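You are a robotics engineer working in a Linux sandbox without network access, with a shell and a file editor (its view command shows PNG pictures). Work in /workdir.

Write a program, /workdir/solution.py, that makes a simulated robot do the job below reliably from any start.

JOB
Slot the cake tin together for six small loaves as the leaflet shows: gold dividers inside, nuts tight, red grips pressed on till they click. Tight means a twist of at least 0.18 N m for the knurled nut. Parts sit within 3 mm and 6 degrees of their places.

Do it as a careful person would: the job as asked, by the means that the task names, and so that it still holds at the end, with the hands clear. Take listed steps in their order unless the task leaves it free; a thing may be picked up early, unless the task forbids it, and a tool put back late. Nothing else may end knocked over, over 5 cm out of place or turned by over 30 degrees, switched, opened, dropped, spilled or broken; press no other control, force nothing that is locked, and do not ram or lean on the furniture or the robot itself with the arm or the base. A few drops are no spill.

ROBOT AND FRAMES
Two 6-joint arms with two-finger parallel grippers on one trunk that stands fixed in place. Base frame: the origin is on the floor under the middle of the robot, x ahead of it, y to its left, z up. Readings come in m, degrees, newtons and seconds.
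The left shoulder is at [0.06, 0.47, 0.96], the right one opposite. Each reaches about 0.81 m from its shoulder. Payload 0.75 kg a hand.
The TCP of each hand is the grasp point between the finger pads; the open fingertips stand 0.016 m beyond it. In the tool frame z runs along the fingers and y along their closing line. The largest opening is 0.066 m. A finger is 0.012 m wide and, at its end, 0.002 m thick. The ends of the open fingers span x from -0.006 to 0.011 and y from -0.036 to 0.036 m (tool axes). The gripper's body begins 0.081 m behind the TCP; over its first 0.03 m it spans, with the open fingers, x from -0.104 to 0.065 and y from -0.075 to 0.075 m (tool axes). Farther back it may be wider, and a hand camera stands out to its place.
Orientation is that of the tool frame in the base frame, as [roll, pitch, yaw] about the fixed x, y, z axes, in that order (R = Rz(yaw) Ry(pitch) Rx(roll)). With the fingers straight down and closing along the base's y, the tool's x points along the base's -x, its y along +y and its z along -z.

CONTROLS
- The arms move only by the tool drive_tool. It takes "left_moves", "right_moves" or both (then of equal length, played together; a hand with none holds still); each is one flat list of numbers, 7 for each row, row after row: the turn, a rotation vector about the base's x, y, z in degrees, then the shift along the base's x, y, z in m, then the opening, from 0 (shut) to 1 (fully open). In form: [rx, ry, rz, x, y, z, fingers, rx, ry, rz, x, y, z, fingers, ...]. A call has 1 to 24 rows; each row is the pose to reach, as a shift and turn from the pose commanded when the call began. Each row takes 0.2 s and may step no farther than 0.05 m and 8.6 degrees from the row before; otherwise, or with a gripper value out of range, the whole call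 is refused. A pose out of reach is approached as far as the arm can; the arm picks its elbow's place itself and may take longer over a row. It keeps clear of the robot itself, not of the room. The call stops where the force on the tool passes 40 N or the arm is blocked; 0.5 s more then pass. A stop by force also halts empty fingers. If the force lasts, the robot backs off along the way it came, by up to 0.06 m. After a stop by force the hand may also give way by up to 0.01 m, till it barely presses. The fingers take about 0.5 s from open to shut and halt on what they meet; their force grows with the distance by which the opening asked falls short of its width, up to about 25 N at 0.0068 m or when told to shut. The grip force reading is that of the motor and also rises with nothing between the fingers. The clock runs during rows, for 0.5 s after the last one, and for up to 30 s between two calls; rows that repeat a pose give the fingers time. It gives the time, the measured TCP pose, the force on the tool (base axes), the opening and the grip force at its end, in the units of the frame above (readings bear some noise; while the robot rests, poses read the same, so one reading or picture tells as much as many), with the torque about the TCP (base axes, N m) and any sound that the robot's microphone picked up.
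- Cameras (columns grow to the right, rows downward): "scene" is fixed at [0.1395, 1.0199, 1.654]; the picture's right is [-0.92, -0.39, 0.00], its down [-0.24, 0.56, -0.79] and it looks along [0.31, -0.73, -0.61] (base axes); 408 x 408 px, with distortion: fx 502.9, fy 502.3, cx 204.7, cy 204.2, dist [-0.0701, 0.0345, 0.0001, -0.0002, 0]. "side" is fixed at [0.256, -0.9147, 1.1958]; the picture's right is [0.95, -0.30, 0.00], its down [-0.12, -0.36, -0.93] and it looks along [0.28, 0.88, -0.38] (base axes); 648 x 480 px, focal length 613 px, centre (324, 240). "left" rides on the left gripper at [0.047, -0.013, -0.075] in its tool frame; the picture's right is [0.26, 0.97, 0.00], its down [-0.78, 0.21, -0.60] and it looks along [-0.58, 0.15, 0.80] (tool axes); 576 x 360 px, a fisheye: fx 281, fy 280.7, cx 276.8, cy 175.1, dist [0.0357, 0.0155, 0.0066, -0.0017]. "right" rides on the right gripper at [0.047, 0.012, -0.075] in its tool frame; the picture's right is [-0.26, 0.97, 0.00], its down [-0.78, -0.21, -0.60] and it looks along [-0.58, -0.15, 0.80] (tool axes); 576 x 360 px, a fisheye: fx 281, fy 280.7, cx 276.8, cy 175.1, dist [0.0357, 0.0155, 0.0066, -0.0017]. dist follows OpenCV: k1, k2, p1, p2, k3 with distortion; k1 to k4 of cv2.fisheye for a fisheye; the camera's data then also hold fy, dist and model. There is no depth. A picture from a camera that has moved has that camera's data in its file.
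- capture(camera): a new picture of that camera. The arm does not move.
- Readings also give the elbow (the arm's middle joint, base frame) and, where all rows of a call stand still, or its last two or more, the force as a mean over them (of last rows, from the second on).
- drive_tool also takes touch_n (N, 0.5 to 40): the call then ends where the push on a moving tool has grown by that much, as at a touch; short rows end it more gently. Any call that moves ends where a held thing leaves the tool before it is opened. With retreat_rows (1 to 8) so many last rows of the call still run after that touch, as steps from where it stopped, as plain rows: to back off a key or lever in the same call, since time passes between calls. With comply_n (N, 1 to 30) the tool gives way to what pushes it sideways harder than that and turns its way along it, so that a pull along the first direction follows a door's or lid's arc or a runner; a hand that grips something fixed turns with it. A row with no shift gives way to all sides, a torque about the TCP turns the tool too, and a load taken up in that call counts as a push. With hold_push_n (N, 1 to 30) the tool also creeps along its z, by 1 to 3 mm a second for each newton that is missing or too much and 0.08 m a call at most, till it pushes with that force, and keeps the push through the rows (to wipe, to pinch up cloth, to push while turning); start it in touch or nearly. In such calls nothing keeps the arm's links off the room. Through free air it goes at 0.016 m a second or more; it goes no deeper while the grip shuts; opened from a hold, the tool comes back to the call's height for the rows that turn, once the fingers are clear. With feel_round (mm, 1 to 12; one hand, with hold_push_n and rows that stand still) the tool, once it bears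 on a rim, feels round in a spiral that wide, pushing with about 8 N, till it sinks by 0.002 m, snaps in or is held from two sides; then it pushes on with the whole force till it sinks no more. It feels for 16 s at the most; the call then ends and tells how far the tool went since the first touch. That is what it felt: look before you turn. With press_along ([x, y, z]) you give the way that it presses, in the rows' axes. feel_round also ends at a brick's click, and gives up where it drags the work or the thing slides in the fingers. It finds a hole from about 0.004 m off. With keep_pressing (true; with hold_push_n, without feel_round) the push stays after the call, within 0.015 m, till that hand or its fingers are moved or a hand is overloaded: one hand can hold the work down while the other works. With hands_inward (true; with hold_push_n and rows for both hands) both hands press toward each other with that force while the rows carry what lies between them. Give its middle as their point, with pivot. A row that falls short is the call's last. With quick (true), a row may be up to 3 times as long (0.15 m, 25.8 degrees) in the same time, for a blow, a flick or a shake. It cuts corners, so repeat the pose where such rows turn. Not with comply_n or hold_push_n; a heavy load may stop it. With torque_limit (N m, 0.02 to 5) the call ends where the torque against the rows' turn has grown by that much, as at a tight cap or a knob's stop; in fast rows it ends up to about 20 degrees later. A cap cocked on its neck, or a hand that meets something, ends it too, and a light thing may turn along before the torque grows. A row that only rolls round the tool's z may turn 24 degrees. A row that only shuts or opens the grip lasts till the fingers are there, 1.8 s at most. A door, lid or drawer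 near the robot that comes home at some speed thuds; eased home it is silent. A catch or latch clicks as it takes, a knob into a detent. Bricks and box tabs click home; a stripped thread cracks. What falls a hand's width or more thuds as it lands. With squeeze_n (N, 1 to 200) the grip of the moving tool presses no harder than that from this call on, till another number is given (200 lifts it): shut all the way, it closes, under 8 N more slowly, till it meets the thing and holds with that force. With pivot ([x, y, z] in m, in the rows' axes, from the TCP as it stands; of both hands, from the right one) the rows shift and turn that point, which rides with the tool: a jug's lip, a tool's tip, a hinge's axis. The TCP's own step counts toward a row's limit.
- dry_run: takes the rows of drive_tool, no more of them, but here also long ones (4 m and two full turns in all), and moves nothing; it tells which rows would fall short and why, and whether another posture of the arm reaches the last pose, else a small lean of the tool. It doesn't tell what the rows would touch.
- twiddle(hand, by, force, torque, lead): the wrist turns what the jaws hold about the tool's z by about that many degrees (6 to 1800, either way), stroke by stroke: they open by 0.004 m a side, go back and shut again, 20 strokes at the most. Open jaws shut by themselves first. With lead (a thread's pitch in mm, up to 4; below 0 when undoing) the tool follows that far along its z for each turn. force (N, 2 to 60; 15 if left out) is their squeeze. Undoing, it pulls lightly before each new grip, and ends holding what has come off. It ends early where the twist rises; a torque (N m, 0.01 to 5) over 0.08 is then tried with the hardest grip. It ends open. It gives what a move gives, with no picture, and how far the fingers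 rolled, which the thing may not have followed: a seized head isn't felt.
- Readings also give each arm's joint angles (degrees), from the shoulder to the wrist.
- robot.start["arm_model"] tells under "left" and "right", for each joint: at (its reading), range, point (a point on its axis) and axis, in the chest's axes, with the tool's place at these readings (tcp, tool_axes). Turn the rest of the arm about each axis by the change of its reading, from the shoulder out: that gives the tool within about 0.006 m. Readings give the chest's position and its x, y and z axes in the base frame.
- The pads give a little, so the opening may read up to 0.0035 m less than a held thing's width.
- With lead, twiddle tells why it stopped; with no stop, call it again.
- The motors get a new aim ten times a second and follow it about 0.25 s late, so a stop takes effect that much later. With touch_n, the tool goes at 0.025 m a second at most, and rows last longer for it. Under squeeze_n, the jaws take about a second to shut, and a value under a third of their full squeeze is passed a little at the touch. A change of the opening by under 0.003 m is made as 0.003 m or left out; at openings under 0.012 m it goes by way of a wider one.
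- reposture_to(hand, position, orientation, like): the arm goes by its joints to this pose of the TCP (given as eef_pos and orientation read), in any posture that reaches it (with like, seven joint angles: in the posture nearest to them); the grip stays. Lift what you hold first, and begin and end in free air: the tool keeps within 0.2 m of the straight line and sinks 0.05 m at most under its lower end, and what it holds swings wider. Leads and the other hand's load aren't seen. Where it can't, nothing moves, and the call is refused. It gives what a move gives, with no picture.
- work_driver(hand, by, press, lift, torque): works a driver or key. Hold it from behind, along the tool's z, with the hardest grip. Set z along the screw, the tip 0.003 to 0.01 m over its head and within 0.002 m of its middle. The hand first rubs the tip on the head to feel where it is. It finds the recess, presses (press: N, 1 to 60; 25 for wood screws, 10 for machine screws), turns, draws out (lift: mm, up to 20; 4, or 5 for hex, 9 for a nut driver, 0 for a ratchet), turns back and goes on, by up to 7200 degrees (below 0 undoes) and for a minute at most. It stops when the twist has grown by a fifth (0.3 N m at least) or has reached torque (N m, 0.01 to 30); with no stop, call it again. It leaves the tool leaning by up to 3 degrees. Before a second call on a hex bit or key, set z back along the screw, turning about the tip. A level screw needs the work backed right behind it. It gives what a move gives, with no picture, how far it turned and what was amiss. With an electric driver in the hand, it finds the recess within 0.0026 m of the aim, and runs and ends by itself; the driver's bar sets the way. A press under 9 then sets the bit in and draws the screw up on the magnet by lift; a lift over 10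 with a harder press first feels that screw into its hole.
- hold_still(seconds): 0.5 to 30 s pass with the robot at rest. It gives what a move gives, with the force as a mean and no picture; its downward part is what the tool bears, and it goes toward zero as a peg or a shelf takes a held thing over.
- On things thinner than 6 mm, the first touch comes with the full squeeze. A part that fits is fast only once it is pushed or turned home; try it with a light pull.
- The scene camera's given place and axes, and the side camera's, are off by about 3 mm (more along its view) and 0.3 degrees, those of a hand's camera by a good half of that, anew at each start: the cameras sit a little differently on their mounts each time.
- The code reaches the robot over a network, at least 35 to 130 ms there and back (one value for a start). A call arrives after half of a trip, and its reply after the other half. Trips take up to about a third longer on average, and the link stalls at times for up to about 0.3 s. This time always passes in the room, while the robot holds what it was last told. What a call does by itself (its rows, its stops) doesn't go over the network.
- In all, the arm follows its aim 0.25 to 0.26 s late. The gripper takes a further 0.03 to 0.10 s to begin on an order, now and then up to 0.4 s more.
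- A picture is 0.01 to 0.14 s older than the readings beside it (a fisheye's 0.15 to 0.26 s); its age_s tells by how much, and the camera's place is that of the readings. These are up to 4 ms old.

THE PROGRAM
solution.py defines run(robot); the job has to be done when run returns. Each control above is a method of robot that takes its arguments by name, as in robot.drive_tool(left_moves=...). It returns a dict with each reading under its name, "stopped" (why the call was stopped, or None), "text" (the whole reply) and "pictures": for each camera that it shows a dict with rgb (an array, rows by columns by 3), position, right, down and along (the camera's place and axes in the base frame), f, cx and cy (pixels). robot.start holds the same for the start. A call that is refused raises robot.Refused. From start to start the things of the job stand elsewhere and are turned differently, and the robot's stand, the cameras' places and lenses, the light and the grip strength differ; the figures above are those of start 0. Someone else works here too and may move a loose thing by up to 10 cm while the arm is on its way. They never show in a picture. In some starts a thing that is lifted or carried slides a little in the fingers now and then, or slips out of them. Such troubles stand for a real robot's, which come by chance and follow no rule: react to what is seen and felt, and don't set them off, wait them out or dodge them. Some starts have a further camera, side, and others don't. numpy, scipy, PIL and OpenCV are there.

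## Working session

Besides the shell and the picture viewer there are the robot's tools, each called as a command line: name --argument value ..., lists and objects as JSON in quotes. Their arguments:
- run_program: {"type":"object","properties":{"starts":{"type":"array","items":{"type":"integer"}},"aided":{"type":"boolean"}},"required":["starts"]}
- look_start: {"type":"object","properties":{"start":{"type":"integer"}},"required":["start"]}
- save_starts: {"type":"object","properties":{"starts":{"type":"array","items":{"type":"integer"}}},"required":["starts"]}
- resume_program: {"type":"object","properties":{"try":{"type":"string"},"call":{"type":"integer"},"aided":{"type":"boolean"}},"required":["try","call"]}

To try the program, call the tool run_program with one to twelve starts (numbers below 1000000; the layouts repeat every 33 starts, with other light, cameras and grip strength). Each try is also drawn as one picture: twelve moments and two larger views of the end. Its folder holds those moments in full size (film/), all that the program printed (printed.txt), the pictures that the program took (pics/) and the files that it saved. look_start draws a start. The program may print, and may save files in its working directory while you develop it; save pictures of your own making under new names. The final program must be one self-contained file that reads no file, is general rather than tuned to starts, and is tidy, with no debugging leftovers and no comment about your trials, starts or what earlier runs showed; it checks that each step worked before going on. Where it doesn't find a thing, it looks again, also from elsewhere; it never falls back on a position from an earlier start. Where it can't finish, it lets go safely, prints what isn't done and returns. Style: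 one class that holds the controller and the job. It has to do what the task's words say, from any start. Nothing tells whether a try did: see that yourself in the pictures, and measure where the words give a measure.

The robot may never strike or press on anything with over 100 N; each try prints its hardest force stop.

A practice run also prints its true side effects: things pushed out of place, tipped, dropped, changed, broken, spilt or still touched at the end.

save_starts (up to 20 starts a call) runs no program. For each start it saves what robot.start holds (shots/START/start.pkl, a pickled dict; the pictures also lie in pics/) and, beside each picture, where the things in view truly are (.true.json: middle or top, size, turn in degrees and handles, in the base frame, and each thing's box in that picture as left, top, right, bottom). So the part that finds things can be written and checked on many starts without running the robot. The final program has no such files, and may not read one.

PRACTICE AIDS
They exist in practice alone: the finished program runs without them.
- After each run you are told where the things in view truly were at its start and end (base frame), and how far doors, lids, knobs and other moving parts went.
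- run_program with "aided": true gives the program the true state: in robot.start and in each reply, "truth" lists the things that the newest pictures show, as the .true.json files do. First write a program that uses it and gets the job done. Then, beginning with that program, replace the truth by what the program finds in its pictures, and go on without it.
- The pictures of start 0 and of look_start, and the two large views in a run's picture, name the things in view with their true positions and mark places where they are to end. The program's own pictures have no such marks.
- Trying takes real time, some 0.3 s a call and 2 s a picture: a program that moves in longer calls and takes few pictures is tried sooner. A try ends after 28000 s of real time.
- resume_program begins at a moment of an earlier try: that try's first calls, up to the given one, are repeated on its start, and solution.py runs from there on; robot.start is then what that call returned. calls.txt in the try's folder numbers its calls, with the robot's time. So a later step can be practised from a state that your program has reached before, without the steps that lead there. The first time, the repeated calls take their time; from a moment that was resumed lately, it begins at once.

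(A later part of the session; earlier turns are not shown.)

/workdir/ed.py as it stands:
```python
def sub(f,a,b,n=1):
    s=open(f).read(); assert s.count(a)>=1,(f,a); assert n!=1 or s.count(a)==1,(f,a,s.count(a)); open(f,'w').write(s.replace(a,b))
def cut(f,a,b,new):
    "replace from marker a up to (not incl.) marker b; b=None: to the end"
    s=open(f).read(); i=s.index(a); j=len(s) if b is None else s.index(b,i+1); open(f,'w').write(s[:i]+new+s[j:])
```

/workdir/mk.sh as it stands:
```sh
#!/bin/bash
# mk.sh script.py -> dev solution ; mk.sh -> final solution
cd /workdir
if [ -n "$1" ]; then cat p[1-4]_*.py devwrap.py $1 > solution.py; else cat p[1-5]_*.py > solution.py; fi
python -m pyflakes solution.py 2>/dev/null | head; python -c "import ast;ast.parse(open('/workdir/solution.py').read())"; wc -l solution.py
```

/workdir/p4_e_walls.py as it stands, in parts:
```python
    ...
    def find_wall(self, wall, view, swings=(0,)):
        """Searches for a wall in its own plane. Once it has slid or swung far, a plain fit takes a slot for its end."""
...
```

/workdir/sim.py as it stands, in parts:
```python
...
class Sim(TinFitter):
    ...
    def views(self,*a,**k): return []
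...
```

```bash
cd /workdir && cat devwrap.py s6.py; cat lg.sh na.sh; (time timeout 500 python sim.py 0 13) 2>&1 | tail -20
```

```text
# ---- dev only
import pickle, glob, os
np.set_printoptions(precision=1, suppress=True, linewidth=200)
_print=print; _log=open('log.txt','w')
def print(*a): _print(*a,file=_log,flush=True)
def shout(*a): print(*a); _print(*a)
class Proxy:
    def __init__(self, robot): self.r=robot; self.start=robot.start; self.n=0; self.truth=robot.start.get('truth') or []; self.clock=robot.start.get('clock',0); self.last=None; self.log=[]; self.Refused=robot.Refused
    def __getattr__(self, name):
        def call(**k):
            r=getattr(self.r,name)(**k); self.n+=1; self.last=name
            if r.get('truth') and name=='capture': self.truth=r['truth']
            self.clock=r.get('clock',self.clock)
            if name!='capture': self.reply=r
            if r.get('stopped') and 'torque grew' not in r['stopped']: print('   [stop] %.0fs'%self.clock, r['stopped'][11:75])
            if r.get('heard'): print('   [sound] %.0fs #%d'%(self.clock,self.n),r['heard'])
            return r
        return call
TRUE={'floor plate':('tin floor plate',),'small stand':('small wall stand',),'large stand':('large wall stand',),'wall':('side wall','end wall','middle divider','cross divider'),'nut':('knurled nut',),'grip':('tin grip',)}
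class Dev(TinFitter):
    def err(self,node):
        F=world(node); c=apply(F,(0,0,{'wall':0.035,'floor plate':0.042,'small stand':0.014,'large stand':0.014}.get(node.name,0)))
        T=[t for t in self.robot.truth if t['name'] in TRUE[node.name]]
        if not T: return '?'
        t=min(T,key=lambda t:length(t['centre']-c)); per=np.pi/2 if node.name=='floor plate' else np.pi
        return '%s y%.1f t%d'%((c-t['centre'])/MM,wrap(yaw_of(F)-t['yaw']*DEG,per)/DEG,t['tilt'])
    def look(self,*arms):
        r=TinFitter.look(self,*arms)
        self.bad=(getattr(self,'bad',0)+1)*(r.total<0.5)
        if VERBOSE>1 or 0<self.bad<3: print('   look %d %s %.2f n%d strain %.1f'%(self.robot.n,''.join(a.side[0] for a in arms),r.total,r.count.sum(),r.strain),' '.join('%d'%(100*s) if c>8 else '-' for s,c in zip(r.share,r.count)))
        if KEEP: self.robot.log.append(dict(n=self.robot.n,views=[(v.shot,world(v.node),v.free>0.5,v.solids) for v in r.views],bodies=[(world(b),b.name,b.shape) for b in self.bodies],truth=self.robot.truth))
        return r
    def find_again(self,node,*arms):
        b=node.local; ok=TinFitter.find_again(self,node,*arms); self.say(' find_again',node.name,ok,(node.local-b)[:2,3]/MM,self.err(node)); return ok
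    def find_wall(self,wall,*a):
        b=wall.local; TinFitter.find_wall(self,wall,*a)
        if wall.local is not b: self.say(' find_wall',step_of(inverse(b)@wall.local)/spread(1,1),self.err(wall))
    def calibrate(self,arm,view):
        b=arm.errors[:6]/DEG; TinFitter.calibrate(self,arm,view); self.say('calibrate',arm.side,b,arm.errors[:6]/DEG)
    def note(self,reply):
        r=TinFitter.note(self,reply)
        for k,v in reply.items():
            if 'out of reach' in k and k!='text': self.say('SHORT',k[0],str(v)[-90:],self.where(),self.left.hand.local[:3,3]/MM,self.right.hand.local[:3,3]/MM)
        for a in self.arms:
            q=np.array(reply[a.side+'_joint angles'])[[0,1,3,4,5,6]]*(np.array([-1,1,1,-1,1,-1]) if a.side=='left' else 1)
            bad=np.abs(q-a.joints/DEG).max()>5; far=np.abs(a.aim-a.joints).max()>12*DEG and not reply['stopped']
            if (bad or far) and getattr(self,'told',0)<25: self.told=getattr(self,'told',0)+1; self.say('POSTURE',a.side,'read',q,'model',a.joints/DEG,'aim',a.aim/DEG,reply['stopped'])
        return r
    def learn_lag(self,a):
        m=(self.aim_for(a,a.joints,a.slack)-a.aim)/DEG; b=a.bias/DEG; TinFitter.learn_lag(self,a)
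        if not a.bias.any() and getattr(self,'told',0)<12: self.told=getattr(self,'told',0)+1; self.say('  lag',a.side,m,'bias',b,self.where())
    def where(self):
        import traceback; return '/'.join(f.name for f in traceback.extract_stack()[-9:-2] if f.name not in('send','drive','call','note','learn_lag'))
    def say(self,*a): print('%4.0fs #%d'%(self.robot.clock,self.robot.n),*a)
    def press(self,arm,clicks):
        z=arm.hand.local[2,3]; n=self.robot.n; ok=TinFitter.press(self,arm,clicks); self.say(' press',ok,'steps',self.robot.n-n-1,'sank %.1f'%((z-arm.hand.local[2,3])/MM),'lean %.0f'%(angle_between(arm.hand.local[:3,2],-Z)/DEG)); return ok
    def lower(self,arm,goal,stage=12*MM):
        left=TinFitter.lower(self,arm,goal,stage)
        if VERBOSE and arm.held is not None and arm.held.name!='wall': self.say('  lower left %.1f'%(left/MM),(arm.hand.local-goal)[:2,3]/MM,'Fz',self.robot.reply[arm.side+'_ft_force'][2])
        return left
    def roll(self,joints,fast,**k):
        r=TinFitter.roll(self,joints,fast,**k); A=self.left
        if A.opening>0: self.tw=getattr(self,'tw',[])+['(%+.0f)'%((A.hand.local-true_pose(A,joints,A.errors))[2,3]/MM)]
        return r
    def screw(self,nut,angle,fast=False,**k):
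        z=nut.local[2,3]; r=TinFitter.screw(self,nut,angle,fast,**k); A=self.left
        self.tw=getattr(self,'tw',[])+['%.1f'%((z-NUT_SEAT)/MM) if fast else '%d:%d/%d%s'%(A.joints[5]/DEG,15.5/DEG*(A.aim-A.bias-A.joints)[5],100*r['left_wrist_torque'][2],'S'*bool(r['stopped']))]; return r
    def gap_to_stud(self,c):
        g=TinFitter.gap_to_stud(self,c); N=min((t for t in self.robot.truth if "nut" in t["name"]),key=lambda t:length(t["centre"]-self.left.hand.local[:3,3]),default=None); self.gp="gap %.1f up %.1f n%s"%(g[0]/MM,g[1]/MM,N and round(N["centre"][2]*1000)); return g
    def start_nut(self,c):
        A=self.left; zs=[]; drive=self.drive; self.drive=lambda *a,**k:(zs.append(A.hand.local[2,3]),drive(*a,**k))[1]
        try: ok=TinFitter.start_nut(self,c)
        finally: del self.drive
        self.say('  started',ok,(np.array(zs+[A.hand.local[2,3]])-zs[0])[1:]/MM,self.gp); return ok
    def search_loose(self,near=None):
        n=self.robot.n; TinFitter.search_loose(self,near)
        if self.robot.n>n: self.say('  search',(self.robot.n-n)//2,'views','MISSING'*self.missing(),[p.name[0]+self.err(p).split('y')[0] for p in self.loose])
    def tighten(self,nut,first):
        t=TinFitter.tighten(self,nut,first); A=self.left
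        if VERBOSE: self.say('  ',*self.tw,'| z %.1f twist %.2f'%((nut.local[2,3]-NUT_SEAT)/MM,t),'walk',(apply(A.hand.local,A.ahead*X)-A.axis)/MM,'gap %.1f'%(A.gap/MM))
        self.tw=[]; return t
    def see_held(self,arm,*w):
        TinFitter.see_held(self,arm,*w)
        if VERBOSE>1 or VERBOSE and arm.held.name=='grip': self.say(' held',self.err(arm.held),'| plate',self.err(self.plate),'| pad',(step_of(arm.pad.local)-np.r_[PAD,0,0,0])/spread(1,1))
    def lower_wall(self,arm,wall):
        n=self.robot.n; left=TinFitter.lower_wall(self,arm,wall); self.low='lowered left %.1f in %d calls'%(left/MM,self.robot.n-n); return left
    def seat_error(self,wall):
        e=TinFitter.seat_error(self,wall); self.say(getattr(self,'low',''),'seat err %.1f'%(e/MM),step_of(inverse(wall.seat)@wall.local)/spread(1,1),'t'+self.err(wall).split('t')[-1],np.array([lean_of(w) for w in self.loose_walls()])/DEG); return e
    def walls_offset(self):
        o=TinFitter.walls_offset(self); self.say(' offset %.1f'%(o/MM),self.grid()); return o
    def persist(self,step):
        def logged():
            try: step()
            except Exception as e: self.tb(e); raise
        return TinFitter.persist(self,logged)
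    def tb(self,e):
        import traceback; self.mishaps=getattr(self,'mishaps',[])+['%d:%s'%(self.robot.clock,str(e)[:34])]
        self.say('!!',type(e).__name__,'/'.join('%s:%d'%(f.name,f.lineno) for f in traceback.extract_tb(e.__traceback__)[1:]))
        if len(self.mishaps)>MOST: raise KeyboardInterrupt
    def recover(self):
        try: TinFitter.recover(self)
        except Exception as e: self.tb(e); raise
        self.say('recovered',self.err(self.plate)); self.checkpoint(self.index)
    def shows(self,part):
        ok=TinFitter.shows(self,part); self.say(' shows',part.name,ok,self.err(part)); return ok
    def carry(self,arm,goal):
        self.carried=1; TinFitter.carry(self,arm,goal)
    def fly(self,goals,height=CLEAR_HEIGHT):
        if getattr(self,'carried',0) and VERBOSE>1: self.say(' carry at %.3f'%height)
        self.carried=0; TinFitter.fly(self,goals,height)
    def fit_grip_on(self,c):
        TinFitter.fit_grip_on(self,c); self.say('grip',self.grid()); self.checkpoint(self.index)
    def verdict(self):
        T={}
        for cam in ['scene','left','right']: self.robot.capture(camera=cam); T.update({(t['name'],*np.round(t['centre'],3)):t for t in self.robot.truth})
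        T=list(T.values()); P=[t for t in T if 'plate' in t['name']][0]; out=[]
        W=[(0,r,-0.0032) for r in LONG_ROWS]+[(r,0,-0.0032) for r in CROSS_ROWS]
        for name,seats in (('wall',W),('nut',[c.seat[:3,3]-0.042*Z for c in self.corners]),('grip',[c.seat[:3,3]-0.042*Z for c in self.sides])):
            L=(np.array([t['centre'] for t in T if t['name'] in TRUE[name]]+[[9,9,9]])-P['centre'])@self.plate.local[:3,:3]
            out.append(name+' '+' '.join('%.1f'%min(99,length(L-s).min()/MM) for s in np.array(seats)))
        out.append('tilt %d'%max(t['tilt'] for t in T if t['name'] in TRUE['wall']+TRUE['grip']))
        out+=['%s %.0f'%(s.name[0],apart(s.local,s.home)[0]/MM) for s in (self.small,self.large)]
        return ' | '.join(out)
    def close_on(self,goals,width,squeeze=200):
        ok=TinFitter.close_on(self,goals,width,squeeze)
        if VERBOSE>1 or not ok: self.say(' close',ok,[(a.side[0],'%.1f'%(a.gap/MM),(a.hand.local-g)[:3,3]/MM) for a,g in goals])
        return ok
    def drag(self,arm,stand,shift,o):
        b=stand.local; g=arm.gap; TinFitter.drag(self,arm,stand,shift,o); self.say('slid',stand.name,shift/MM,'got',(stand.local-b)[:2,3]/MM,'%.1f'%(wrap(yaw_of(stand.local)-yaw_of(b))/DEG),self.err(stand),'gap %.1f'%(g/MM))
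    def return_stand(self,arm,stand):
        TinFitter.return_stand(self,arm,stand); self.say('stand',(stand.local-stand.home)[:2,3]/MM,self.err(stand))
    def look_again(self,part,tool):
        n=self.robot.n; p=TinFitter.look_again(self,part,tool)
        if p is None or self.robot.n-n>3: self.say('  look_again',part.name,world(part)[:3,3]/MM,'lean %.0f'%(np.arcsin(-tool[2,0])/DEG),'calls',self.robot.n-n,p and self.err(p),'| old',self.err(part))
        return p
    def turn_tin(self,goal,*a):
        TinFitter.turn_tin(self,goal,*a); self.say('turned',goal[:2,3]/MM,'%.0f'%(yaw_of(goal)/DEG),'off',(self.plate.local-goal)[:2,3]/MM,'%.1f'%(wrap(yaw_of(self.plate.local)-yaw_of(goal))/DEG),self.err(self.plate),self.nut_angles())
    def move_part(self,part):
        self.say('move',part.name,world(part)[:3,3]/MM,self.err(part)); TinFitter.move_part(self,part); self.say(' moved',[(world(p)[:3,3]/MM,self.err(p)) for p in self.loose[-1:]])
    def nut_angles(self):
        T=self.robot.truth; P=[t for t in T if 'plate' in t['name']]; out=[]
        for c in self.corners:
            N=[t for t in T if 'nut' in t['name'] and c.part and length(t['centre']-world(c.part)[:3,3])<0.015]
            out.append('%d@%d'%((N[0]['yaw']-P[0]['yaw'])%360,1000*N[0]['centre'][2]) if N and P else '-')
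        return out
    def fit_nut_on(self,c):
        TinFitter.fit_nut_on(self,c); self.say('nut',c.done,self.nut_angles(),self.err(self.plate),self.grid()); self.checkpoint(self.index)
    def grid(self):
        T=self.robot.truth; P=[t for t in T if 'plate' in t['name']]; W=[t for t in T if t['name'] in TRUE['wall'] and length(t['centre']-self.plate.local[:3,3])<0.13]
        if not P or not W: return '?'
        L=(np.array([t['centre'] for t in W])-P[0]['centre'])@self.plate.local[:3,:3]; seats=np.array([(0,r,-0.0032) for r in LONG_ROWS]+[(r,0,-0.0032) for r in CROSS_ROWS])
        D=np.array([l-seats[length(seats-l).argmin()] for l in L])/MM
        return 'grid %s max %.1f'%(D.mean(0),length(D).max())
    def checkpoint(self,index):
        if self.robot.last!='drive_tool': self.send({'left':[self.left.aim]},True)
        state={k:v for k,v in self.__dict__.items() if k!='robot'}
        pickle.dump((index,state,self.robot.n),open('ck_%.2f.pkl'%self.robot.clock,'wb'))
        print('== checkpoint %d call %d t=%.0f'%(index,self.robot.n,self.robot.clock))
def run(robot):
    proxy=Proxy(robot); index=0
    if robot.start.get('clock',0)<1: job=Dev(proxy)
    else:
        f=max(glob.glob('/workdir/runs/*/ck_%.2f.pkl'%robot.start['clock']),key=os.path.getmtime)
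        index,state,proxy.n=pickle.load(open(f,'rb')); job=Dev.__new__(Dev); job.__dict__.update(state); job.robot=proxy; job.readings=robot.start; job.mishaps=[]
        job.leeway=getattr(job,"leeway",1.9*MM)
        for a in job.arms: a.unreached=getattr(a,"unreached",[])
        for n in job.bodies+job.loose: n.shape=next(k for k in (PLATE,LONG_WALL,CROSS_WALL,SMALL_STAND,LARGE_STAND,NUT,TAKEN_NUT,GRIP) if k.lines.shape==n.shape.lines.shape and k.boxes.shape==n.shape.boxes.shape)
    try: script(job,index)
    except BaseException as e:
        pickle.dump((index,{k:v for k,v in job.__dict__.items() if k!='robot'},proxy.n),open('ck_9999.pkl','wb'))
        import traceback; shout('CRASH %.0fs'%proxy.clock,repr(e)[:150],'/'.join('%s:%d'%(f.name,f.lineno) for f in traceback.extract_tb(e.__traceback__)[1:]))
    finally:
        if KEEP: pickle.dump(proxy.log,open('log.pkl','wb'))
        print('end calls',proxy.n,'t',proxy.clock)
VERBOSE=True; KEEP=False; MOST=9
def script(j,index):
    j.take_weight(j.arms)
    for j.index,step in enumerate(j.steps()):
        if j.index>=index:
            if not j.persist(step): shout('NOT DONE',step.__name__); break
            j.checkpoint(j.index+1)
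    j.persist(j.withdraw); shout('END',j.verdict(),getattr(j,'mishaps',''))
#!/bin/bash
# lg.sh run [from-pattern]: condensed log
grep -v -E "checkpoint|^ *[0-9]+s #[0-9]+    " runs/$1/log.txt | sed -n "/${2:-offset}/,\$p" | sed -E 's/ RuntimeError.*\/([a-z_]+:[0-9]+\/[a-z_]+:[0-9]+)$/ \1/' | awk '/lower left/{printf "%s ", $5; next}{print}' | cut -c1-${3:-170}
#!/bin/bash
# na.sh batch -> nut twists and angles
cd /workdir; for d in runs/$1_*; do echo -n "${d#runs/} "; grep -E " nut True| turned|twist 0\.[23]" $d/log.txt | sed -E 's/.*twist 0(\.[0-9]+).*/\1/; s/^ *([0-9]+s).* (t|n)(urned|ut True).*(\[('"'"'[^]]*)\]).*/\2\4/' | grep -v "'-', '-', '-', '-'" | tr '\n' ' ' | sed "s/'//g; s/@821//g; s/, /,/g"; echo; done
Traceback (most recent call last):
  File "/workdir/sim.py", line 87, in <module>
    for s in map(int,sys.argv[1:]): trial(s,99)
                                    ~~~~~^^^^^^
  File "/workdir/sim.py", line 82, in trial
    for step in j.steps()[:steps]: j.stage=step.__name__; step()
                                                          ~~~~^^
  File "<string>", line 2786, in side_walls
  File "<string>", line 2332, in place_walls
  File "<string>", line 2311, in place_wall
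  File "<string>", line 2247, in bring_wall
IndexError: list index out of range

real	0m4.437s
user	0m4.545s
sys	0m0.032s
```

```bash
cd /workdir && ./na.sh 080; cat sim.py | sed -n 1,90p
```

```text
080_start100 .24 n[-,-,-,100] t[-,-,-,101] .27 n[262,-,-,100] t[262,-,-,101] .25 n[262,192,-,102] t[262,193,-,100] .31 n[262,192,258,99] t[263,193,250,92] 
080_start101 .30 n[-,-,-,33] t[-,-,-,33] .33 n[275,-,-,33] t[274,-,-,32] .24 n[275,45,-,31] t[274,44,-,21] .27 n[276,44,61,21] t[276,45,61,22] 
080_start103 
080_start104 .28 n[-,-,-,224] t[-,-,-,224] .28 n[219,-,-,224] t[218,-,-,223] .26 n[219,302,-,216] t[219,301,-,215] .32 n[219,302,286,216] t[219,301,285,215] 
080_start107 .20 .21 .21 n[-,-,-,159] t[-,-,-,159] .26 n[108,-,-,160] t[108,-,-,160] .26 n[109,237,-,162] t[108,236,-,161] .32 n[102,237,49,162] t[102,235,50,160] 
080_start108 .26 n[-,-,-,45] t[-,-,-,45] .26 n[-,123,-,48] .28 n[327,123,-,48] t[327,123,-,43] .27 n[320,123,103,43] 
080_start109 .26 n[-,-,-,321] t[-,-,-,321] .28 n[357,-,-,322] .30 n[357,246,-,324] t[356,245,-,323] .24 n[357,246,329,325] 
080_start111 
080_start116 .24 n[-,-,-,208] t[-,-,-,208] .34 n[265,-,-,208] .25 n[266,328,-,206] t[265,327,-,204] .25 n[265,328,234,205] 
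080_start123 .29 n[-,-,-,151] t[-,-,-,152] .32 n[300,-,-,152] t[300,-,-,152] .25 n[300,226,-,145] t[300,226,-,145] .25 n[294,227,74,145] 
080_start128 .26 n[-,-,-,100] t[-,-,-,100] .30 n[103,-,-,100] t[103,-,-,100] .27 n[103,239,-,100] t[103,239,-,98] 1204s #859  shows nut True [ 1.1 -0.9  1. ] y-55.3 t0 .31 n[105,239,253,97] t[104,239,253,97] 
080_start99 .27 n[-,-,-,130] t[-,-,-,130] .25 n[70,-,-,130] t[70,-,-,130] .26 n[70,337,-,130] t[71,338,-,131] .30 n[71,338,46,131] t[70,337,45,130] 
exec(open('/workdir/mock.py').read())
_d=open('/workdir/dev.py').read(); exec(_d[_d.index('def scene_from_truth'):_d.index('def start')])
find_mount=lambda shot,gap,given:given
class Sim(TinFitter):
    """belief = truth, no pictures; checks plans and clearances"""
    def setup(self,s):
        self.s=s; self.T=truth(s); self.notes=[]; self.robot.watch=self.monitor; self.worst={}; self.stage=''
    def say(self,t): self.notes.append(t)
    def survey(self):
        plate,small,large,walls=scene_from_truth(self.T)
        self.plate.local,self.small.local,self.large.local=plate.local,small.local,large.local
        self.bodies=[self.small,*self.small.walls,self.large,*self.large.walls,self.plate]
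        for w,g in zip(self.small.walls+self.large.walls,(0,1,0,1,0,1,0)): w.gold=bool(g)
        self.small.home,self.large.home=small.local,large.local
        src=open('/workdir/p4_b_survey.py').read(); src=src[src.index('        self.front ='):src.index('    def tell_pegs')]
        import textwrap; exec(textwrap.dedent(src),globals(),dict(self=self)) if 0 else exec('def f(self):\n'+src+'\nf(self)',dict(globals(),self=self))
        for t in self.T:
            if 'nut' in t['name'] or 'grip' in t['name']:
                nut='nut' in t['name']; c=np.array(t['centre']); tilt=t['tilt']*DEG; out,h=self.board_edge(c)
                if nut: A=turn(h*Z)@turn(tilt*Y)
                else: A=turn(t['yaw']*DEG*Z)@turn(tilt*X)
                p=make_node(pose(c,A),None,NUT if nut else GRIP,'nut' if nut else 'grip'); p.flat=t['tilt']%90<3 or t['tilt']%90>87; p.range=0.2
                if out<0: hang(p,self.small)
                self.loose.append(p)
    def look(self,*a): return None
    def take_weight(self,arms): pass
    def has_lost(self,a): return False
    def walls_offset(self): self.offs=getattr(self,'offs',[2,2,0,0]+[0]*9); return self.offs.pop(0)*MM
    def carry(self,arm,goal):
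        self.carried=1; TinFitter.carry(self,arm,goal)
    def fly(self,goals,height=CLEAR_HEIGHT):
        if getattr(self,'carried',0): self.say('h%.0f'%(1000*height))
        self.carried=0; TinFitter.fly(self,goals,height)
    def gap_to_stud(self,c): return 0,0
    def set_nut(self,c): TinFitter.set_nut(self,c); self.left.ahead=0; self.say('nut%.1f'%effort(self.left,self.stud_tool(self.plate.local,c))); return True
    def screw_down(self,c):
        try: TinFitter.screw_down(self,c)
        except RuntimeError: pass
        return True
    def press(self,arm,c): tool=arm.hand.local; self.say('press(%.0f,%.1f)'%(angle_between(tool[:3,2],-Z)/DEG,effort(arm,tool))); return True
    def views(self,*a,**k): return []
    def confirm(self,*a): return True
    def see_held(self,*a): return True
    def search_loose(self,near=None): pass
    def look_again(self,part,tool):
        self.left.opening=OPEN; self.fly([(self.left,self.hover(tool))])
        if part.parent is self.small and getattr(part,'dropped',0):
            F=world(part); tilt=angle_between(F[:3,2],Z)/DEG
            if part.name=='nut': F=flat(*F[:2,3],TABLE+BOARD_THICK+NUT_HALF)
            else:
                q=0 if tilt<33 else 2 if tilt>147 else np.sign(F[2,1])
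                F=flat(*F[:2,3],TABLE+BOARD_THICK+GRIP_HALF[2-int(q%2)],yaw_of(F))@pose(axes=turn(q*np.pi/2*X))
                self.say('roll%.0f'%tilt)
            part.local=inverse(self.small.local)@F; part.flat=True; part.dropped=0
        return part
    def set_down(self,arm,*a): arm.held.dropped=1; self.say('move_'+arm.held.name); return TinFitter.set_down(self,arm,*a)
    def close_on(self,goals,width,squeeze=200):
        TinFitter.close_on(self,goals,width,squeeze)
        for a,g in goals:
            d=apart(a.hand.local,g)
            if d[0]>2*MM: self.say('MISS%.0f'%(d[0]/MM))
        return True
    def wall_hold(self,*a):
        h=TinFitter.wall_hold(self,*a); self.last=h; return h
    def lift_wall(self,arm,wall):
        TinFitter.lift_wall(self,arm,wall); h=self.last
        self.say('%s(%.0f,%.0f,%.1f)'%(arm.side[0],apply(h.tool,PAD)[0]/MM,angle_between(h.tool[:3,2],-Z)/DEG,h.strain))
    def slide_stand(self,arm,stand,wall,shift): self.say('slide_%s%.0f'%(stand.name[0],length(shift)/MM)); TinFitter.slide_stand(self,arm,stand,wall,shift)
    def plan_turn(self,frames):
        p=TinFitter.plan_turn(self,frames); self.say('turn%d/%d'%(len(p[0].tools),len(frames))+''.join('n' for t in p if t.width>0.02)); return p
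    def monitor(self,h,tool,q,gap):
        arm=self.left if h=='left' else self.right; o=self.other(arm); ot=forward(o,self.robot.q[o.side])[0]
        def low(k,v):
            if v<self.worst.get(k,(1,))[0]: self.worst[k]=(v,'/'.join([f.name for f in traceback.extract_stack() if f.name not in ('<module>','trial','monitor','low','drive_tool','send','drive')][-3:])+' '+h[0]+str(tool[:3,3].round(2))+str(ot[:3,3].round(2) if k!='body' else ''))
        low('hands',hands_gap(tool,ot)+0.004)
        P=self.obstacles(); n=len(self.backdrop); low('body',room(tool,gap,P[:-n],TABLE)[1]); low('easel',room(tool,gap,P[-n:],0)[1])
        if arm.held is not None and arm.held.name=='wall':
            P=apply(tool@inverse(arm.hand.local)@world(arm.held),arm.held.shape.points); low('wall-hand',min(room(ot,OPEN,P,0)))
def trial(s,steps):
    r=Mock(s,False); j=Sim(r); j.setup(s); t=time.time()
    try:
        for step in j.steps()[:steps]: j.stage=step.__name__; step()
    except RuntimeError as e: j.say('FAIL %s: %s'%(j.stage,e))
    print(s,'cpu%.0f t%.0f n%d'%(time.time()-t,r.clock,r.n),' '.join(j.notes),{k:'%.0f@%s'%(v[0]/MM,v[1]) for k,v in j.worst.items() if v[0]<0.004},flush=True)
    return j
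if __name__=='__main__':
    for s in map(int,sys.argv[1:]): trial(s,99)
```

```bash
cd /workdir && python - <<'E'
from ed import *
sub('sim.py',"    def views(self,*a,**k): return []\n","    def views(self,*a,**k): return [None]\n    def find_wall(self,*a): pass\n")
E
(time timeout 500 python sim.py 0 13) 2>&1 | tail -8 | cut -c1-900; cat p4_b_survey.py p4_c_loose.py
```

```text
0 cpu32 t763 n482 move_nut h810 move_grip h810 roll91 slide_l37 turn15/15 slide_s50 l(-14,24,0.9) l(-14,32,0.5) slide_s17 l(1,32,0.4) r(-18,0,0.0) r(-18,0,0.0) r(-18,0,0.0) r(-18,0,0.0) h810 nut0.1 turn9/9 h810 nut0.1 turn15/17n h810 nut0.1 turn16/19n h810 nut0.1 h855 press(32,0.3) turn11/11nn move_grip h810 roll6 h810 press(32,0.3) {}
13 cpu30 t840 n532 move_grip h810 roll90 slide_l37 turn14/14 slide_s100 l(-14,40,1.0) l(-14,40,1.0) slide_s67 l(-44,40,1.1) r(-18,0,0.1) r(-18,0,0.0) r(-18,0,0.0) r(-18,0,0.0) turn7/7 h810 nut0.4 turn17/17 h810 nut0.6 turn14/14 h825 nut0.4 turn14/17nn turn5/5n move_nut h810 h810 nut0.6 turn16/16nn h810 press(32,0.4) turn18/31nn turn14/14nn move_grip h810 roll6 h810 press(32,0.4) {}

real	1m3.221s
user	1m3.076s
sys	0m0.028s

    # ---- finding things

    def locate(self, node, views, low, high, yaws):
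        """Searches a part of the table for the plate or a stand, with the walls that it carries."""
        group = [node] + [wall for wall in self.walls if hangs_on(wall, node)]
        known = [body for body in self.bodies if not hangs_on(body, node)]
        fixed = [view for view in views if view.node.parent is None]
        guesses = []
        for some in [fixed] * bool(fixed) + [[view] for view in views if view.node.parent is not None]:
            for frame, merit in sweep(some, node, group, low, high, yaws, solids_of(known), count=2):
                taken = any(apart(frame, body.local)[0] < 0.18 for body in known if body.parent is None)
                if merit > 3 and not taken and all(apart(frame, other)[0] > 8 * MM for other in guesses):
                    guesses.append(frame)
        before, best = node.local, None
        self.loosen(node, planar(12, 3), anew=True)
        for node.local in guesses:
            result = self.weigh(views, group + known, 6000)
            count, share = self.evidence(result, node)
            result.frame, result.worth = node.local, result.merit - 0.3 * result.count.sum()
            if count > 30 and share > 0.42 and (best is None or result.worth > best.worth):
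                best = result
        node.local = before if best is None else best.frame
        if best is not None:
            self.bodies = known + group + [body for body in without(self.bodies, *known, *group)]
            self.believe(best)
        return best is not None

    def reconcile(self, views):
        """Fits the belief to some views, and calibrates an arm anew if its picture doesn't agree with the rest."""
        result = self.weigh(views, self.bodies, 6000)
        doubtful = [(arm, view) for view, share in zip(views, result.by_view) for arm in self.arms
                    if view.node.parent is arm.hand and share < 0.64]
        if doubtful:
            for node in (self.plate, self.small, self.large):
                self.loosen(node, planar(2, 0.4))
            for arm, view in doubtful:
                self.calibrate(arm, view)
            result = self.weigh(views, self.bodies)
        if result.total > 0.4:
            self.believe(result)

    def survey(self):
        """Finds the stands and the plate, which way the pegs run and which walls are gold."""
        regions = [(self.small, (0.35, 0.05), (0.72, 0.52), np.arange(-114, -65, 3) * DEG),
                   (self.large, (0.35, -0.55), (0.72, -0.1), np.arange(-24, 25, 3) * DEG),
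                   (self.plate, (0.3, -0.25), (0.72, 0.25), np.arange(-45, 45, 3) * DEG)]
        kept = []
        for left, right, lean in (((0.34, 0.3), (0.37, -0.1), -6), ((0.33, 0.1), (0.37, -0.36), -3),
                                  ((0.3, 0.45), (0.3, -0.02), -14), ((0.42, 0.3), (0.42, -0.25), 0)):
            self.fly([(arm, pose((*place, 1.04), hand_axes(0, lean * DEG)))
                      for arm, place in zip(self.arms, (left, right))], 1.0)
            views = self.views(*self.arms, fixed=True)
            if self.bodies:
                self.reconcile(views)
            for _ in range(2):
                found = [region for region in regions if self.locate(region[0], views, *region[1:])]
                regions = without(regions, *found)
                if found:
                    self.reconcile(views)
            if not regions:
                for view in views:
                    view.by_hand, view.node = view.node.parent is not None, make_node(world(view.node))
                kept += views
                if len(kept) > len(views) and self.tell_pegs([view for view in kept if view.by_hand]):
                    break
        else:
            raise RuntimeError("can't make out the " + (regions[0][0].name if regions else "pegs"))
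        for stand, golden in ((self.small, 1), (self.large, 2)):
            order = np.argsort(-goldness(kept, stand.walls, solids_of(self.bodies)))
            for rank, index in enumerate(order):
                stand.walls[index].gold = rank < golden
            stand.home = stand.local
        self.front = apply(self.small.local, box_corners(*self.small.shape.boxes[0]))[:, 0].min()
        # The leaflet leans behind the stands, and the hands keep out of there.
        x, y = self.front + 0.365, (self.small.local + self.large.local)[1, 3] / 2
        self.backdrop = np.array([(x + 0.3 * z, y + side, TABLE + z)
                                  for side in np.linspace(-0.18, 0.18, 19) for z in np.linspace(0, 0.33, 17)])

    def tell_pegs(self, views):
        """Turns the plate's frame so that its x runs along the pegs' rows. False if the pictures don't tell."""
        solids = solids_of(without(self.bodies, self.plate))
        frames = [self.plate.local @ flat(0, 0, 0, angle) for angle in (0, 90 * DEG)]
        found = [peg_darkness(views, frame, solids) for frame in frames]
        dark = [np.mean(values) if values else 0.08 for values in found]
        if not any(found) or abs(dark[0] - dark[1]) < 0.12:
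            return False
        self.plate.local = frames[np.argmax(dark)]
        self.loosen(self.plate, planar(1.5, 0.4), anew=True)
        return True

    def find_again(self, node, *arms):
        """Searches around its last place for the plate or a stand, with these hands' cameras and the fixed ones."""
        place, views = node.local[:3, 3], self.views(*arms, fixed=True)
        found = self.locate(node, views, place - 0.13, place + 0.13, yaw_of(node.local) + np.arange(-42, 43, 3) * DEG)
        if found:
            self.reconcile(views)
        return found

    def confirm(self, node, *arms):
        """Looks at the plate or a stand, and searches for it if it isn't where it was. True if it was there."""
        count, share = self.evidence(self.look(*arms), node)
        if count > 15 and share > 0.4:
            return True
        for attempt in range(3):
            if attempt:
                heading = bearing(arms[0], node.local[:3, 3]) + (attempt - 1) * 0.5
                self.fly([(arms[0], self.viewpoint(arms[0], node.local[:3, 3], 0.3, heading))], CARRY_HEIGHT)
            if self.find_again(node, *arms):
                return False
        raise RuntimeError(f"can't find the {node.name}")

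    def board_edge(self, place):
        """How far a place lies outside the small stand's board, and the heading that leads out over the nearest edge."""
        distance, out = off_board(self.small.local, self.small.shape, place)
        return distance, yaw_of(self.small.local) + np.arctan2(out[1], out[0])

    def supports(self, place, size):
        """The floors on which a thing of this size may lie at a place, and the edge on which it may lean, if any."""
        outside, heading = self.board_edge(place)
        on_plate = np.abs(apply(inverse(self.plate.local), place)[:2]).max() < PLATE_HALF
        floors = [TABLE + BOARD_THICK] * int(outside < 7 * MM) + [TABLE + PLATE_THICK * on_plate] * int(outside > 5 * MM)
        return floors, heading if -5 * MM < outside < size + 10 * MM else None

    def note_loose(self, view, low, high):
        """Brings the list of loose nuts and grips up to date with what a view shows of a part of the table."""
        others = [body for body in self.bodies if body.parent is not None]
        solids = solids_of(others) + [(self.plate.local, np.array([[(-0.11, -0.11, 0), (0.11, 0.11, 0.1)]]))] * any(
            body.parent is self.plate for body in others)
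        eye, found = world(view.node)[:3, 3], []
        for name, shape, spot, fit_part, least in (("nut", NUT, spot_nuts, fit_nut, 0.5),
                                                   ("grip", GRIP, spot_grips, fit_grip, 0.4)):
            for guess in spot(view, solids, low, high):
                result = fit_part([view], guess, *self.supports(guess[:3, 3], shape.points[:, 0].max()), others)
                part = make_node(result.frame, None, shape, name)
                part.flat, part.range = result.flat, length(result.frame[:3, 3] - eye)
                shows = np.isfinite(seen_colours([view], apply(part.local, shape.points), [])).mean()
                fresh = all(apart(part.local, other.local)[0] > 0.015 for other in found)
                if result.merit > least and shows > 0.85 and fresh:
                    found.append(part)
        for old in self.loose:
            place = world(old)[:3, 3]
            around = place + np.c_[circle(0.02, 6), np.zeros(6)]
            in_sight = (not np.isnan(seen_colours([view], around, solids)).any() and length(place - eye) < 0.3
                        and np.all((low < around[:, :2]) & (around[:, :2] < high)))
            same = [part for part in found if part.name == old.name and length(part.local[:3, 3] - place) < 0.02]
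            if same and same[0].range > 1.5 * old.range and apart(same[0].local, world(old))[0] < 6 * MM:
                found = without(found, same[0])
            elif same or in_sight:
                self.loose = without(self.loose, old)
        for part in found:
            if self.board_edge(part.local[:3, 3])[0] < 0:
                hang(part, self.small)
        self.loose += found

    def scan(self, low, high):
        """Looks for nuts and grips with the left hand's camera, and first for the small stand if that has moved."""
        result = self.look(self.left)
        count, share = self.evidence(result, self.small)
        if count > 40 and share < 0.33 and self.find_again(self.small, self.left):
            result = self.look(self.left)
        self.note_loose(result.views[0], low, high)

    def parts(self, name):
        return [part for part in self.loose if part.name == name]

    def missing(self):
        """Whether fewer nuts or grips are known to lie loose than the tin still needs."""
        bare = [place.name for place in self.corners + self.sides if place.part is None]
        return any(len(self.parts(name)) < bare.count(name) for name in bare)

    def search_loose(self, near=None):
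        """Looks over the table, first around a place if one is given, till no nut or grip is missing."""
        arm = self.left
        places = [] if near is None else [near, *near + np.c_[circle(0.075, 5), np.zeros(5)]]
        places += [apply(self.small.local, (x, y, 0)) for x, y in (
            (0.11, -0.1), (-0.08, -0.1), (0.19, -0.14), (0, -0.2), (-0.2, -0.05), (0.07, 0.04), (-0.08, 0.05),
            (0.2, -0.02), (-0.2, -0.18), (0.3, -0.12), (0, -0.08), (0.2, 0.1), (-0.3, -0.1))]
        places += list(self.plate.local[:3, 3] + np.c_[circle(0.18, 8), np.zeros(8)])
        for place in places:
            if not self.missing():
                break
            arm.opening = OPEN
            self.fly([(arm, self.viewpoint(arm, place, 0.26))], CARRY_HEIGHT)
            self.scan((self.front - 0.1, -0.3), (self.front + 0.33, 0.72))

    # ---- nuts and grips that lie loose

    def holds_at(self, arm, point, depth, opening, headings, leans, *unwanted):
        """The ways of pinching a point for which the hand has reach and room, each with its cost."""
        points, holds = self.obstacles(*unwanted), []
        points = points[length(points - point) < 0.28]
        for heading, lean in product(headings, leans):
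            tool = pinch(point, hand_axes(heading, lean * DEG), depth)
            tips = apply(tool, list(product((8 * MM, -2.3 * MM), (-opening / 2, opening / 2), [TIP])))
            raised = max(0, *((TABLE + BOARD_THICK + 2 * MM - tip[2]) * (self.board_edge(tip)[0] < 2 * MM) for tip in tips))
            tool = shifted(tool, raised * Z)
            strain = effort(arm, tool)
            if strain <= 1:
                fingers, body = room(tool, opening, points, TABLE + BOARD_THICK)
                if fingers > 1.5 * MM and body > 5 * MM:
                    swing = abs(wrap(heading - bearing(arm, point)))
                    cost = strain ** 2 + abs(lean) / 60 + swing / 4 + 3 * MM / fingers + 6 * MM / body + raised / (3 * MM)
                    holds.append(Record(tool=tool, lean=lean, opening=opening, raised=raised, cost=cost))
        return holds

    def part_holds(self, part, leans, by_ends=True):
        """The ways in which the left hand can take a loose nut or grip."""
        frame = world(part)
        place = frame[:3, 3]
        if part.name == "nut":
            width, depth = 2 * NUT_RADIUS, 4 * MM
            headings = np.arange(12) * 30 * DEG if part.flat else self.board_edge(place)[1] + np.array([0, np.pi])
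        else:
            width, depth = 2 * GRIP_HALF[0 if by_ends else 1 if abs(frame[2, 2]) > 0.7 else 2], 5 * MM
            headings = yaw_of(frame) + np.array([0, np.pi]) + by_ends * np.pi / 2
        holds = self.holds_at(self.left, place, depth, width + 0.014, headings, leans, part)
        for hold in holds:
            hold.width = width
        return holds

    def hover(self, tool):
        """A pose over this one of the left hand, from which its camera sees what the fingers point at."""
        way, points = tool[:3, 2] / tool[2, 2] if tool[2, 0] < 0 else Z, self.obstacles()
        for height in (0.06, 0.08, 0.1, 0.12):
            over = within_reach(self.left, shifted(tool, height * way))
            if min(room(over, OPEN, points, TABLE)) > 0.012:
                break
        return over

    def part_near(self, name, place):
        return next((part for part in self.parts(name) if length(world(part)[:3, 3] - place) < 0.02), None)

    def look_again(self, part, tool):
        """Looks at a loose part from over a pose of the left hand, and searches if it has gone. Returns it if it is there."""
        arm, place = self.left, world(part)[:3, 3]
        arm.opening = OPEN
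        self.fly([(arm, self.hover(tool))])
        self.loose = without(self.loose, part)
        self.scan(place[:2] - 0.045, place[:2] + 0.045)
        if self.part_near(part.name, place) is None:
            self.search_loose(place)
        return self.part_near(part.name, place)

    def take(self, part, choose):
        """Takes a loose part with the hold that `choose` picks for it. Returns that hold, or None."""
        arm, hold = self.left, choose(part)
        for _ in range(3):
            part = hold and self.look_again(part, hold.tool)
            hold = part and choose(part)
            if hold is None:
                return None
            if np.all(np.array(apart(arm.hand.local, self.hover(hold.tool))) < (0.022, 20 * DEG)):
                break
        else:
            self.fly([(arm, self.hover(hold.tool))])
        arm.opening = hold.opening
        if not self.close_on([(arm, hold.tool)], hold.width):
            self.let_go(hold.opening, arm, height=0.06)
            self.look_again(part, hold.tool)
            return None
        frame = inverse(arm.hand.local) @ world(part)
        self.hold(arm, part, shifted(frame, -frame[1, 3] * Y))
        part.shape = TAKEN_NUT if part.name == "nut" else part.shape
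        self.rise(0.03, arm, step=0.015)
        return hold

    def free_spots(self, part):
        """Places on the small stand's board with the most room around them, and near the left arm."""
        others = [body for body in without(self.bodies + self.loose, part, self.small) if body is not self.left.held]
        points = np.vstack([apply(world(body), body.shape.points) for body in others])[:, :2]
        spots = apply(self.small.local, [(x, y, BOARD_THICK) for x in np.linspace(-0.105, 0.105, 8)
                                         for y in np.linspace(-0.13, -0.03, 5)])
        merit = [min(length(points - spot[:2]).min(), 0.055) - 0.15 * max(length(spot - self.left.shoulder), 0.5)
                 for spot in spots]
        return spots[np.argsort(merit)[::-1][:6]]

    def puts(self, part, opening, leans):
        """The ways in which the left hand can set a nut or a grip down on a free spot."""
        height, depth = (0.011, 5 * MM) if part.name == "grip" else (NUT_HALF, 4 * MM)
        return [put for spot in self.free_spots(part) for put in self.holds_at(
            self.left, spot + height * Z, depth, opening, bearing(self.left, spot) + np.arange(-90, 91, 45) * DEG, leans, part)]

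    def plan_move(self, part):
        """The best hold by which to move a loose part to a free spot, with the way to set it down there, or None."""
        leans = range(0, 49, 8) if part.name == "nut" else range(-36, 49, 6)
        holds = self.part_holds(part, leans) or self.part_holds(part, leans, by_ends=False)
        puts = self.puts(part, holds[0].opening, leans) if holds else []
        pairs = [(hold.cost + put.cost + roll_cost(self.left, part, put.tool @ inverse(hold.tool) @ world(part)), hold, put)
                 for hold in holds for put in puts]
        if not pairs:
            return None
        _, hold, hold.put = min(pairs, key=lambda pair: pair[0])
        return hold

    def move_part(self, part):
        """Moves a loose part to a free spot on the board; a grip is also rolled towards standing on its slot."""
        if hold := self.take(part, self.plan_move):
            self.set_down(self.left, hold.put.tool, hold.opening)

    def set_down(self, arm, tool, opening):
        """Sets the held nut or grip on the board, with the hand near this pose, and sees how it has come to lie."""
        part = arm.held
        low = apply(tool @ inverse(arm.hand.local) @ world(part), part.shape.points)[:, 2].min()
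        tool = shifted(tool, (TABLE + BOARD_THICK + MM - low) * Z)
        self.carry(arm, shifted(tool, 0.024 * Z))
        self.lower(arm, tool)
        hang(part, self.small)
        self.let_go(opening, arm, height=0.06)
        self.fingers(OPEN, arm)
        self.look_again(part, tool)

    def fetch(self, name, choose):
        """Takes a nut or a grip in a way that `choose` accepts, after finding or moving one where that is needed."""
        for attempt in range(12):
            if not self.parts(name):
                self.search_loose()
            if not self.parts(name):
                raise RuntimeError(f"can't find another {name}")
            parts = sorted(self.parts(name), key=lambda part: roll_cost(self.left, part, world(part)))
            ready = [(hold.cost, part) for part, hold in zip(parts, map(choose, parts)) if hold]
            if ready:
                if hold := self.take(min(ready, key=lambda pair: pair[0])[1], choose):
                    return hold
            elif movable := list(filter(self.plan_move, parts)):
                self.move_part(movable[attempt // 3 % len(movable)])
            else:
                self.loose = []
        raise RuntimeError(f"can't get hold of a {name}")

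    def install(self, part, place):
        """Notes that a nut has been set on its stud, or a grip on its wall."""
        place.part, part.parent, self.loose = part, self.plate, without(self.loose, part)
        if part.name == "nut":
            part.local, deviations = shifted(place.seat, (THREAD - 0.7 * PITCH) * Z), spread((0.2, 0.2, 0.7), 0)
        else:
            part.local, deviations = place.seat, spread((2, 0.5, 2), (2, 2, 1))
        self.bodies.append(self.enrol(part, deviations))
```

```bash
cd /workdir && mkdir -p bak13 && cp p[1-5]_*.py devwrap.py bak13/ && ./mk.sh s6.py
```

```text
3028 solution.py
```

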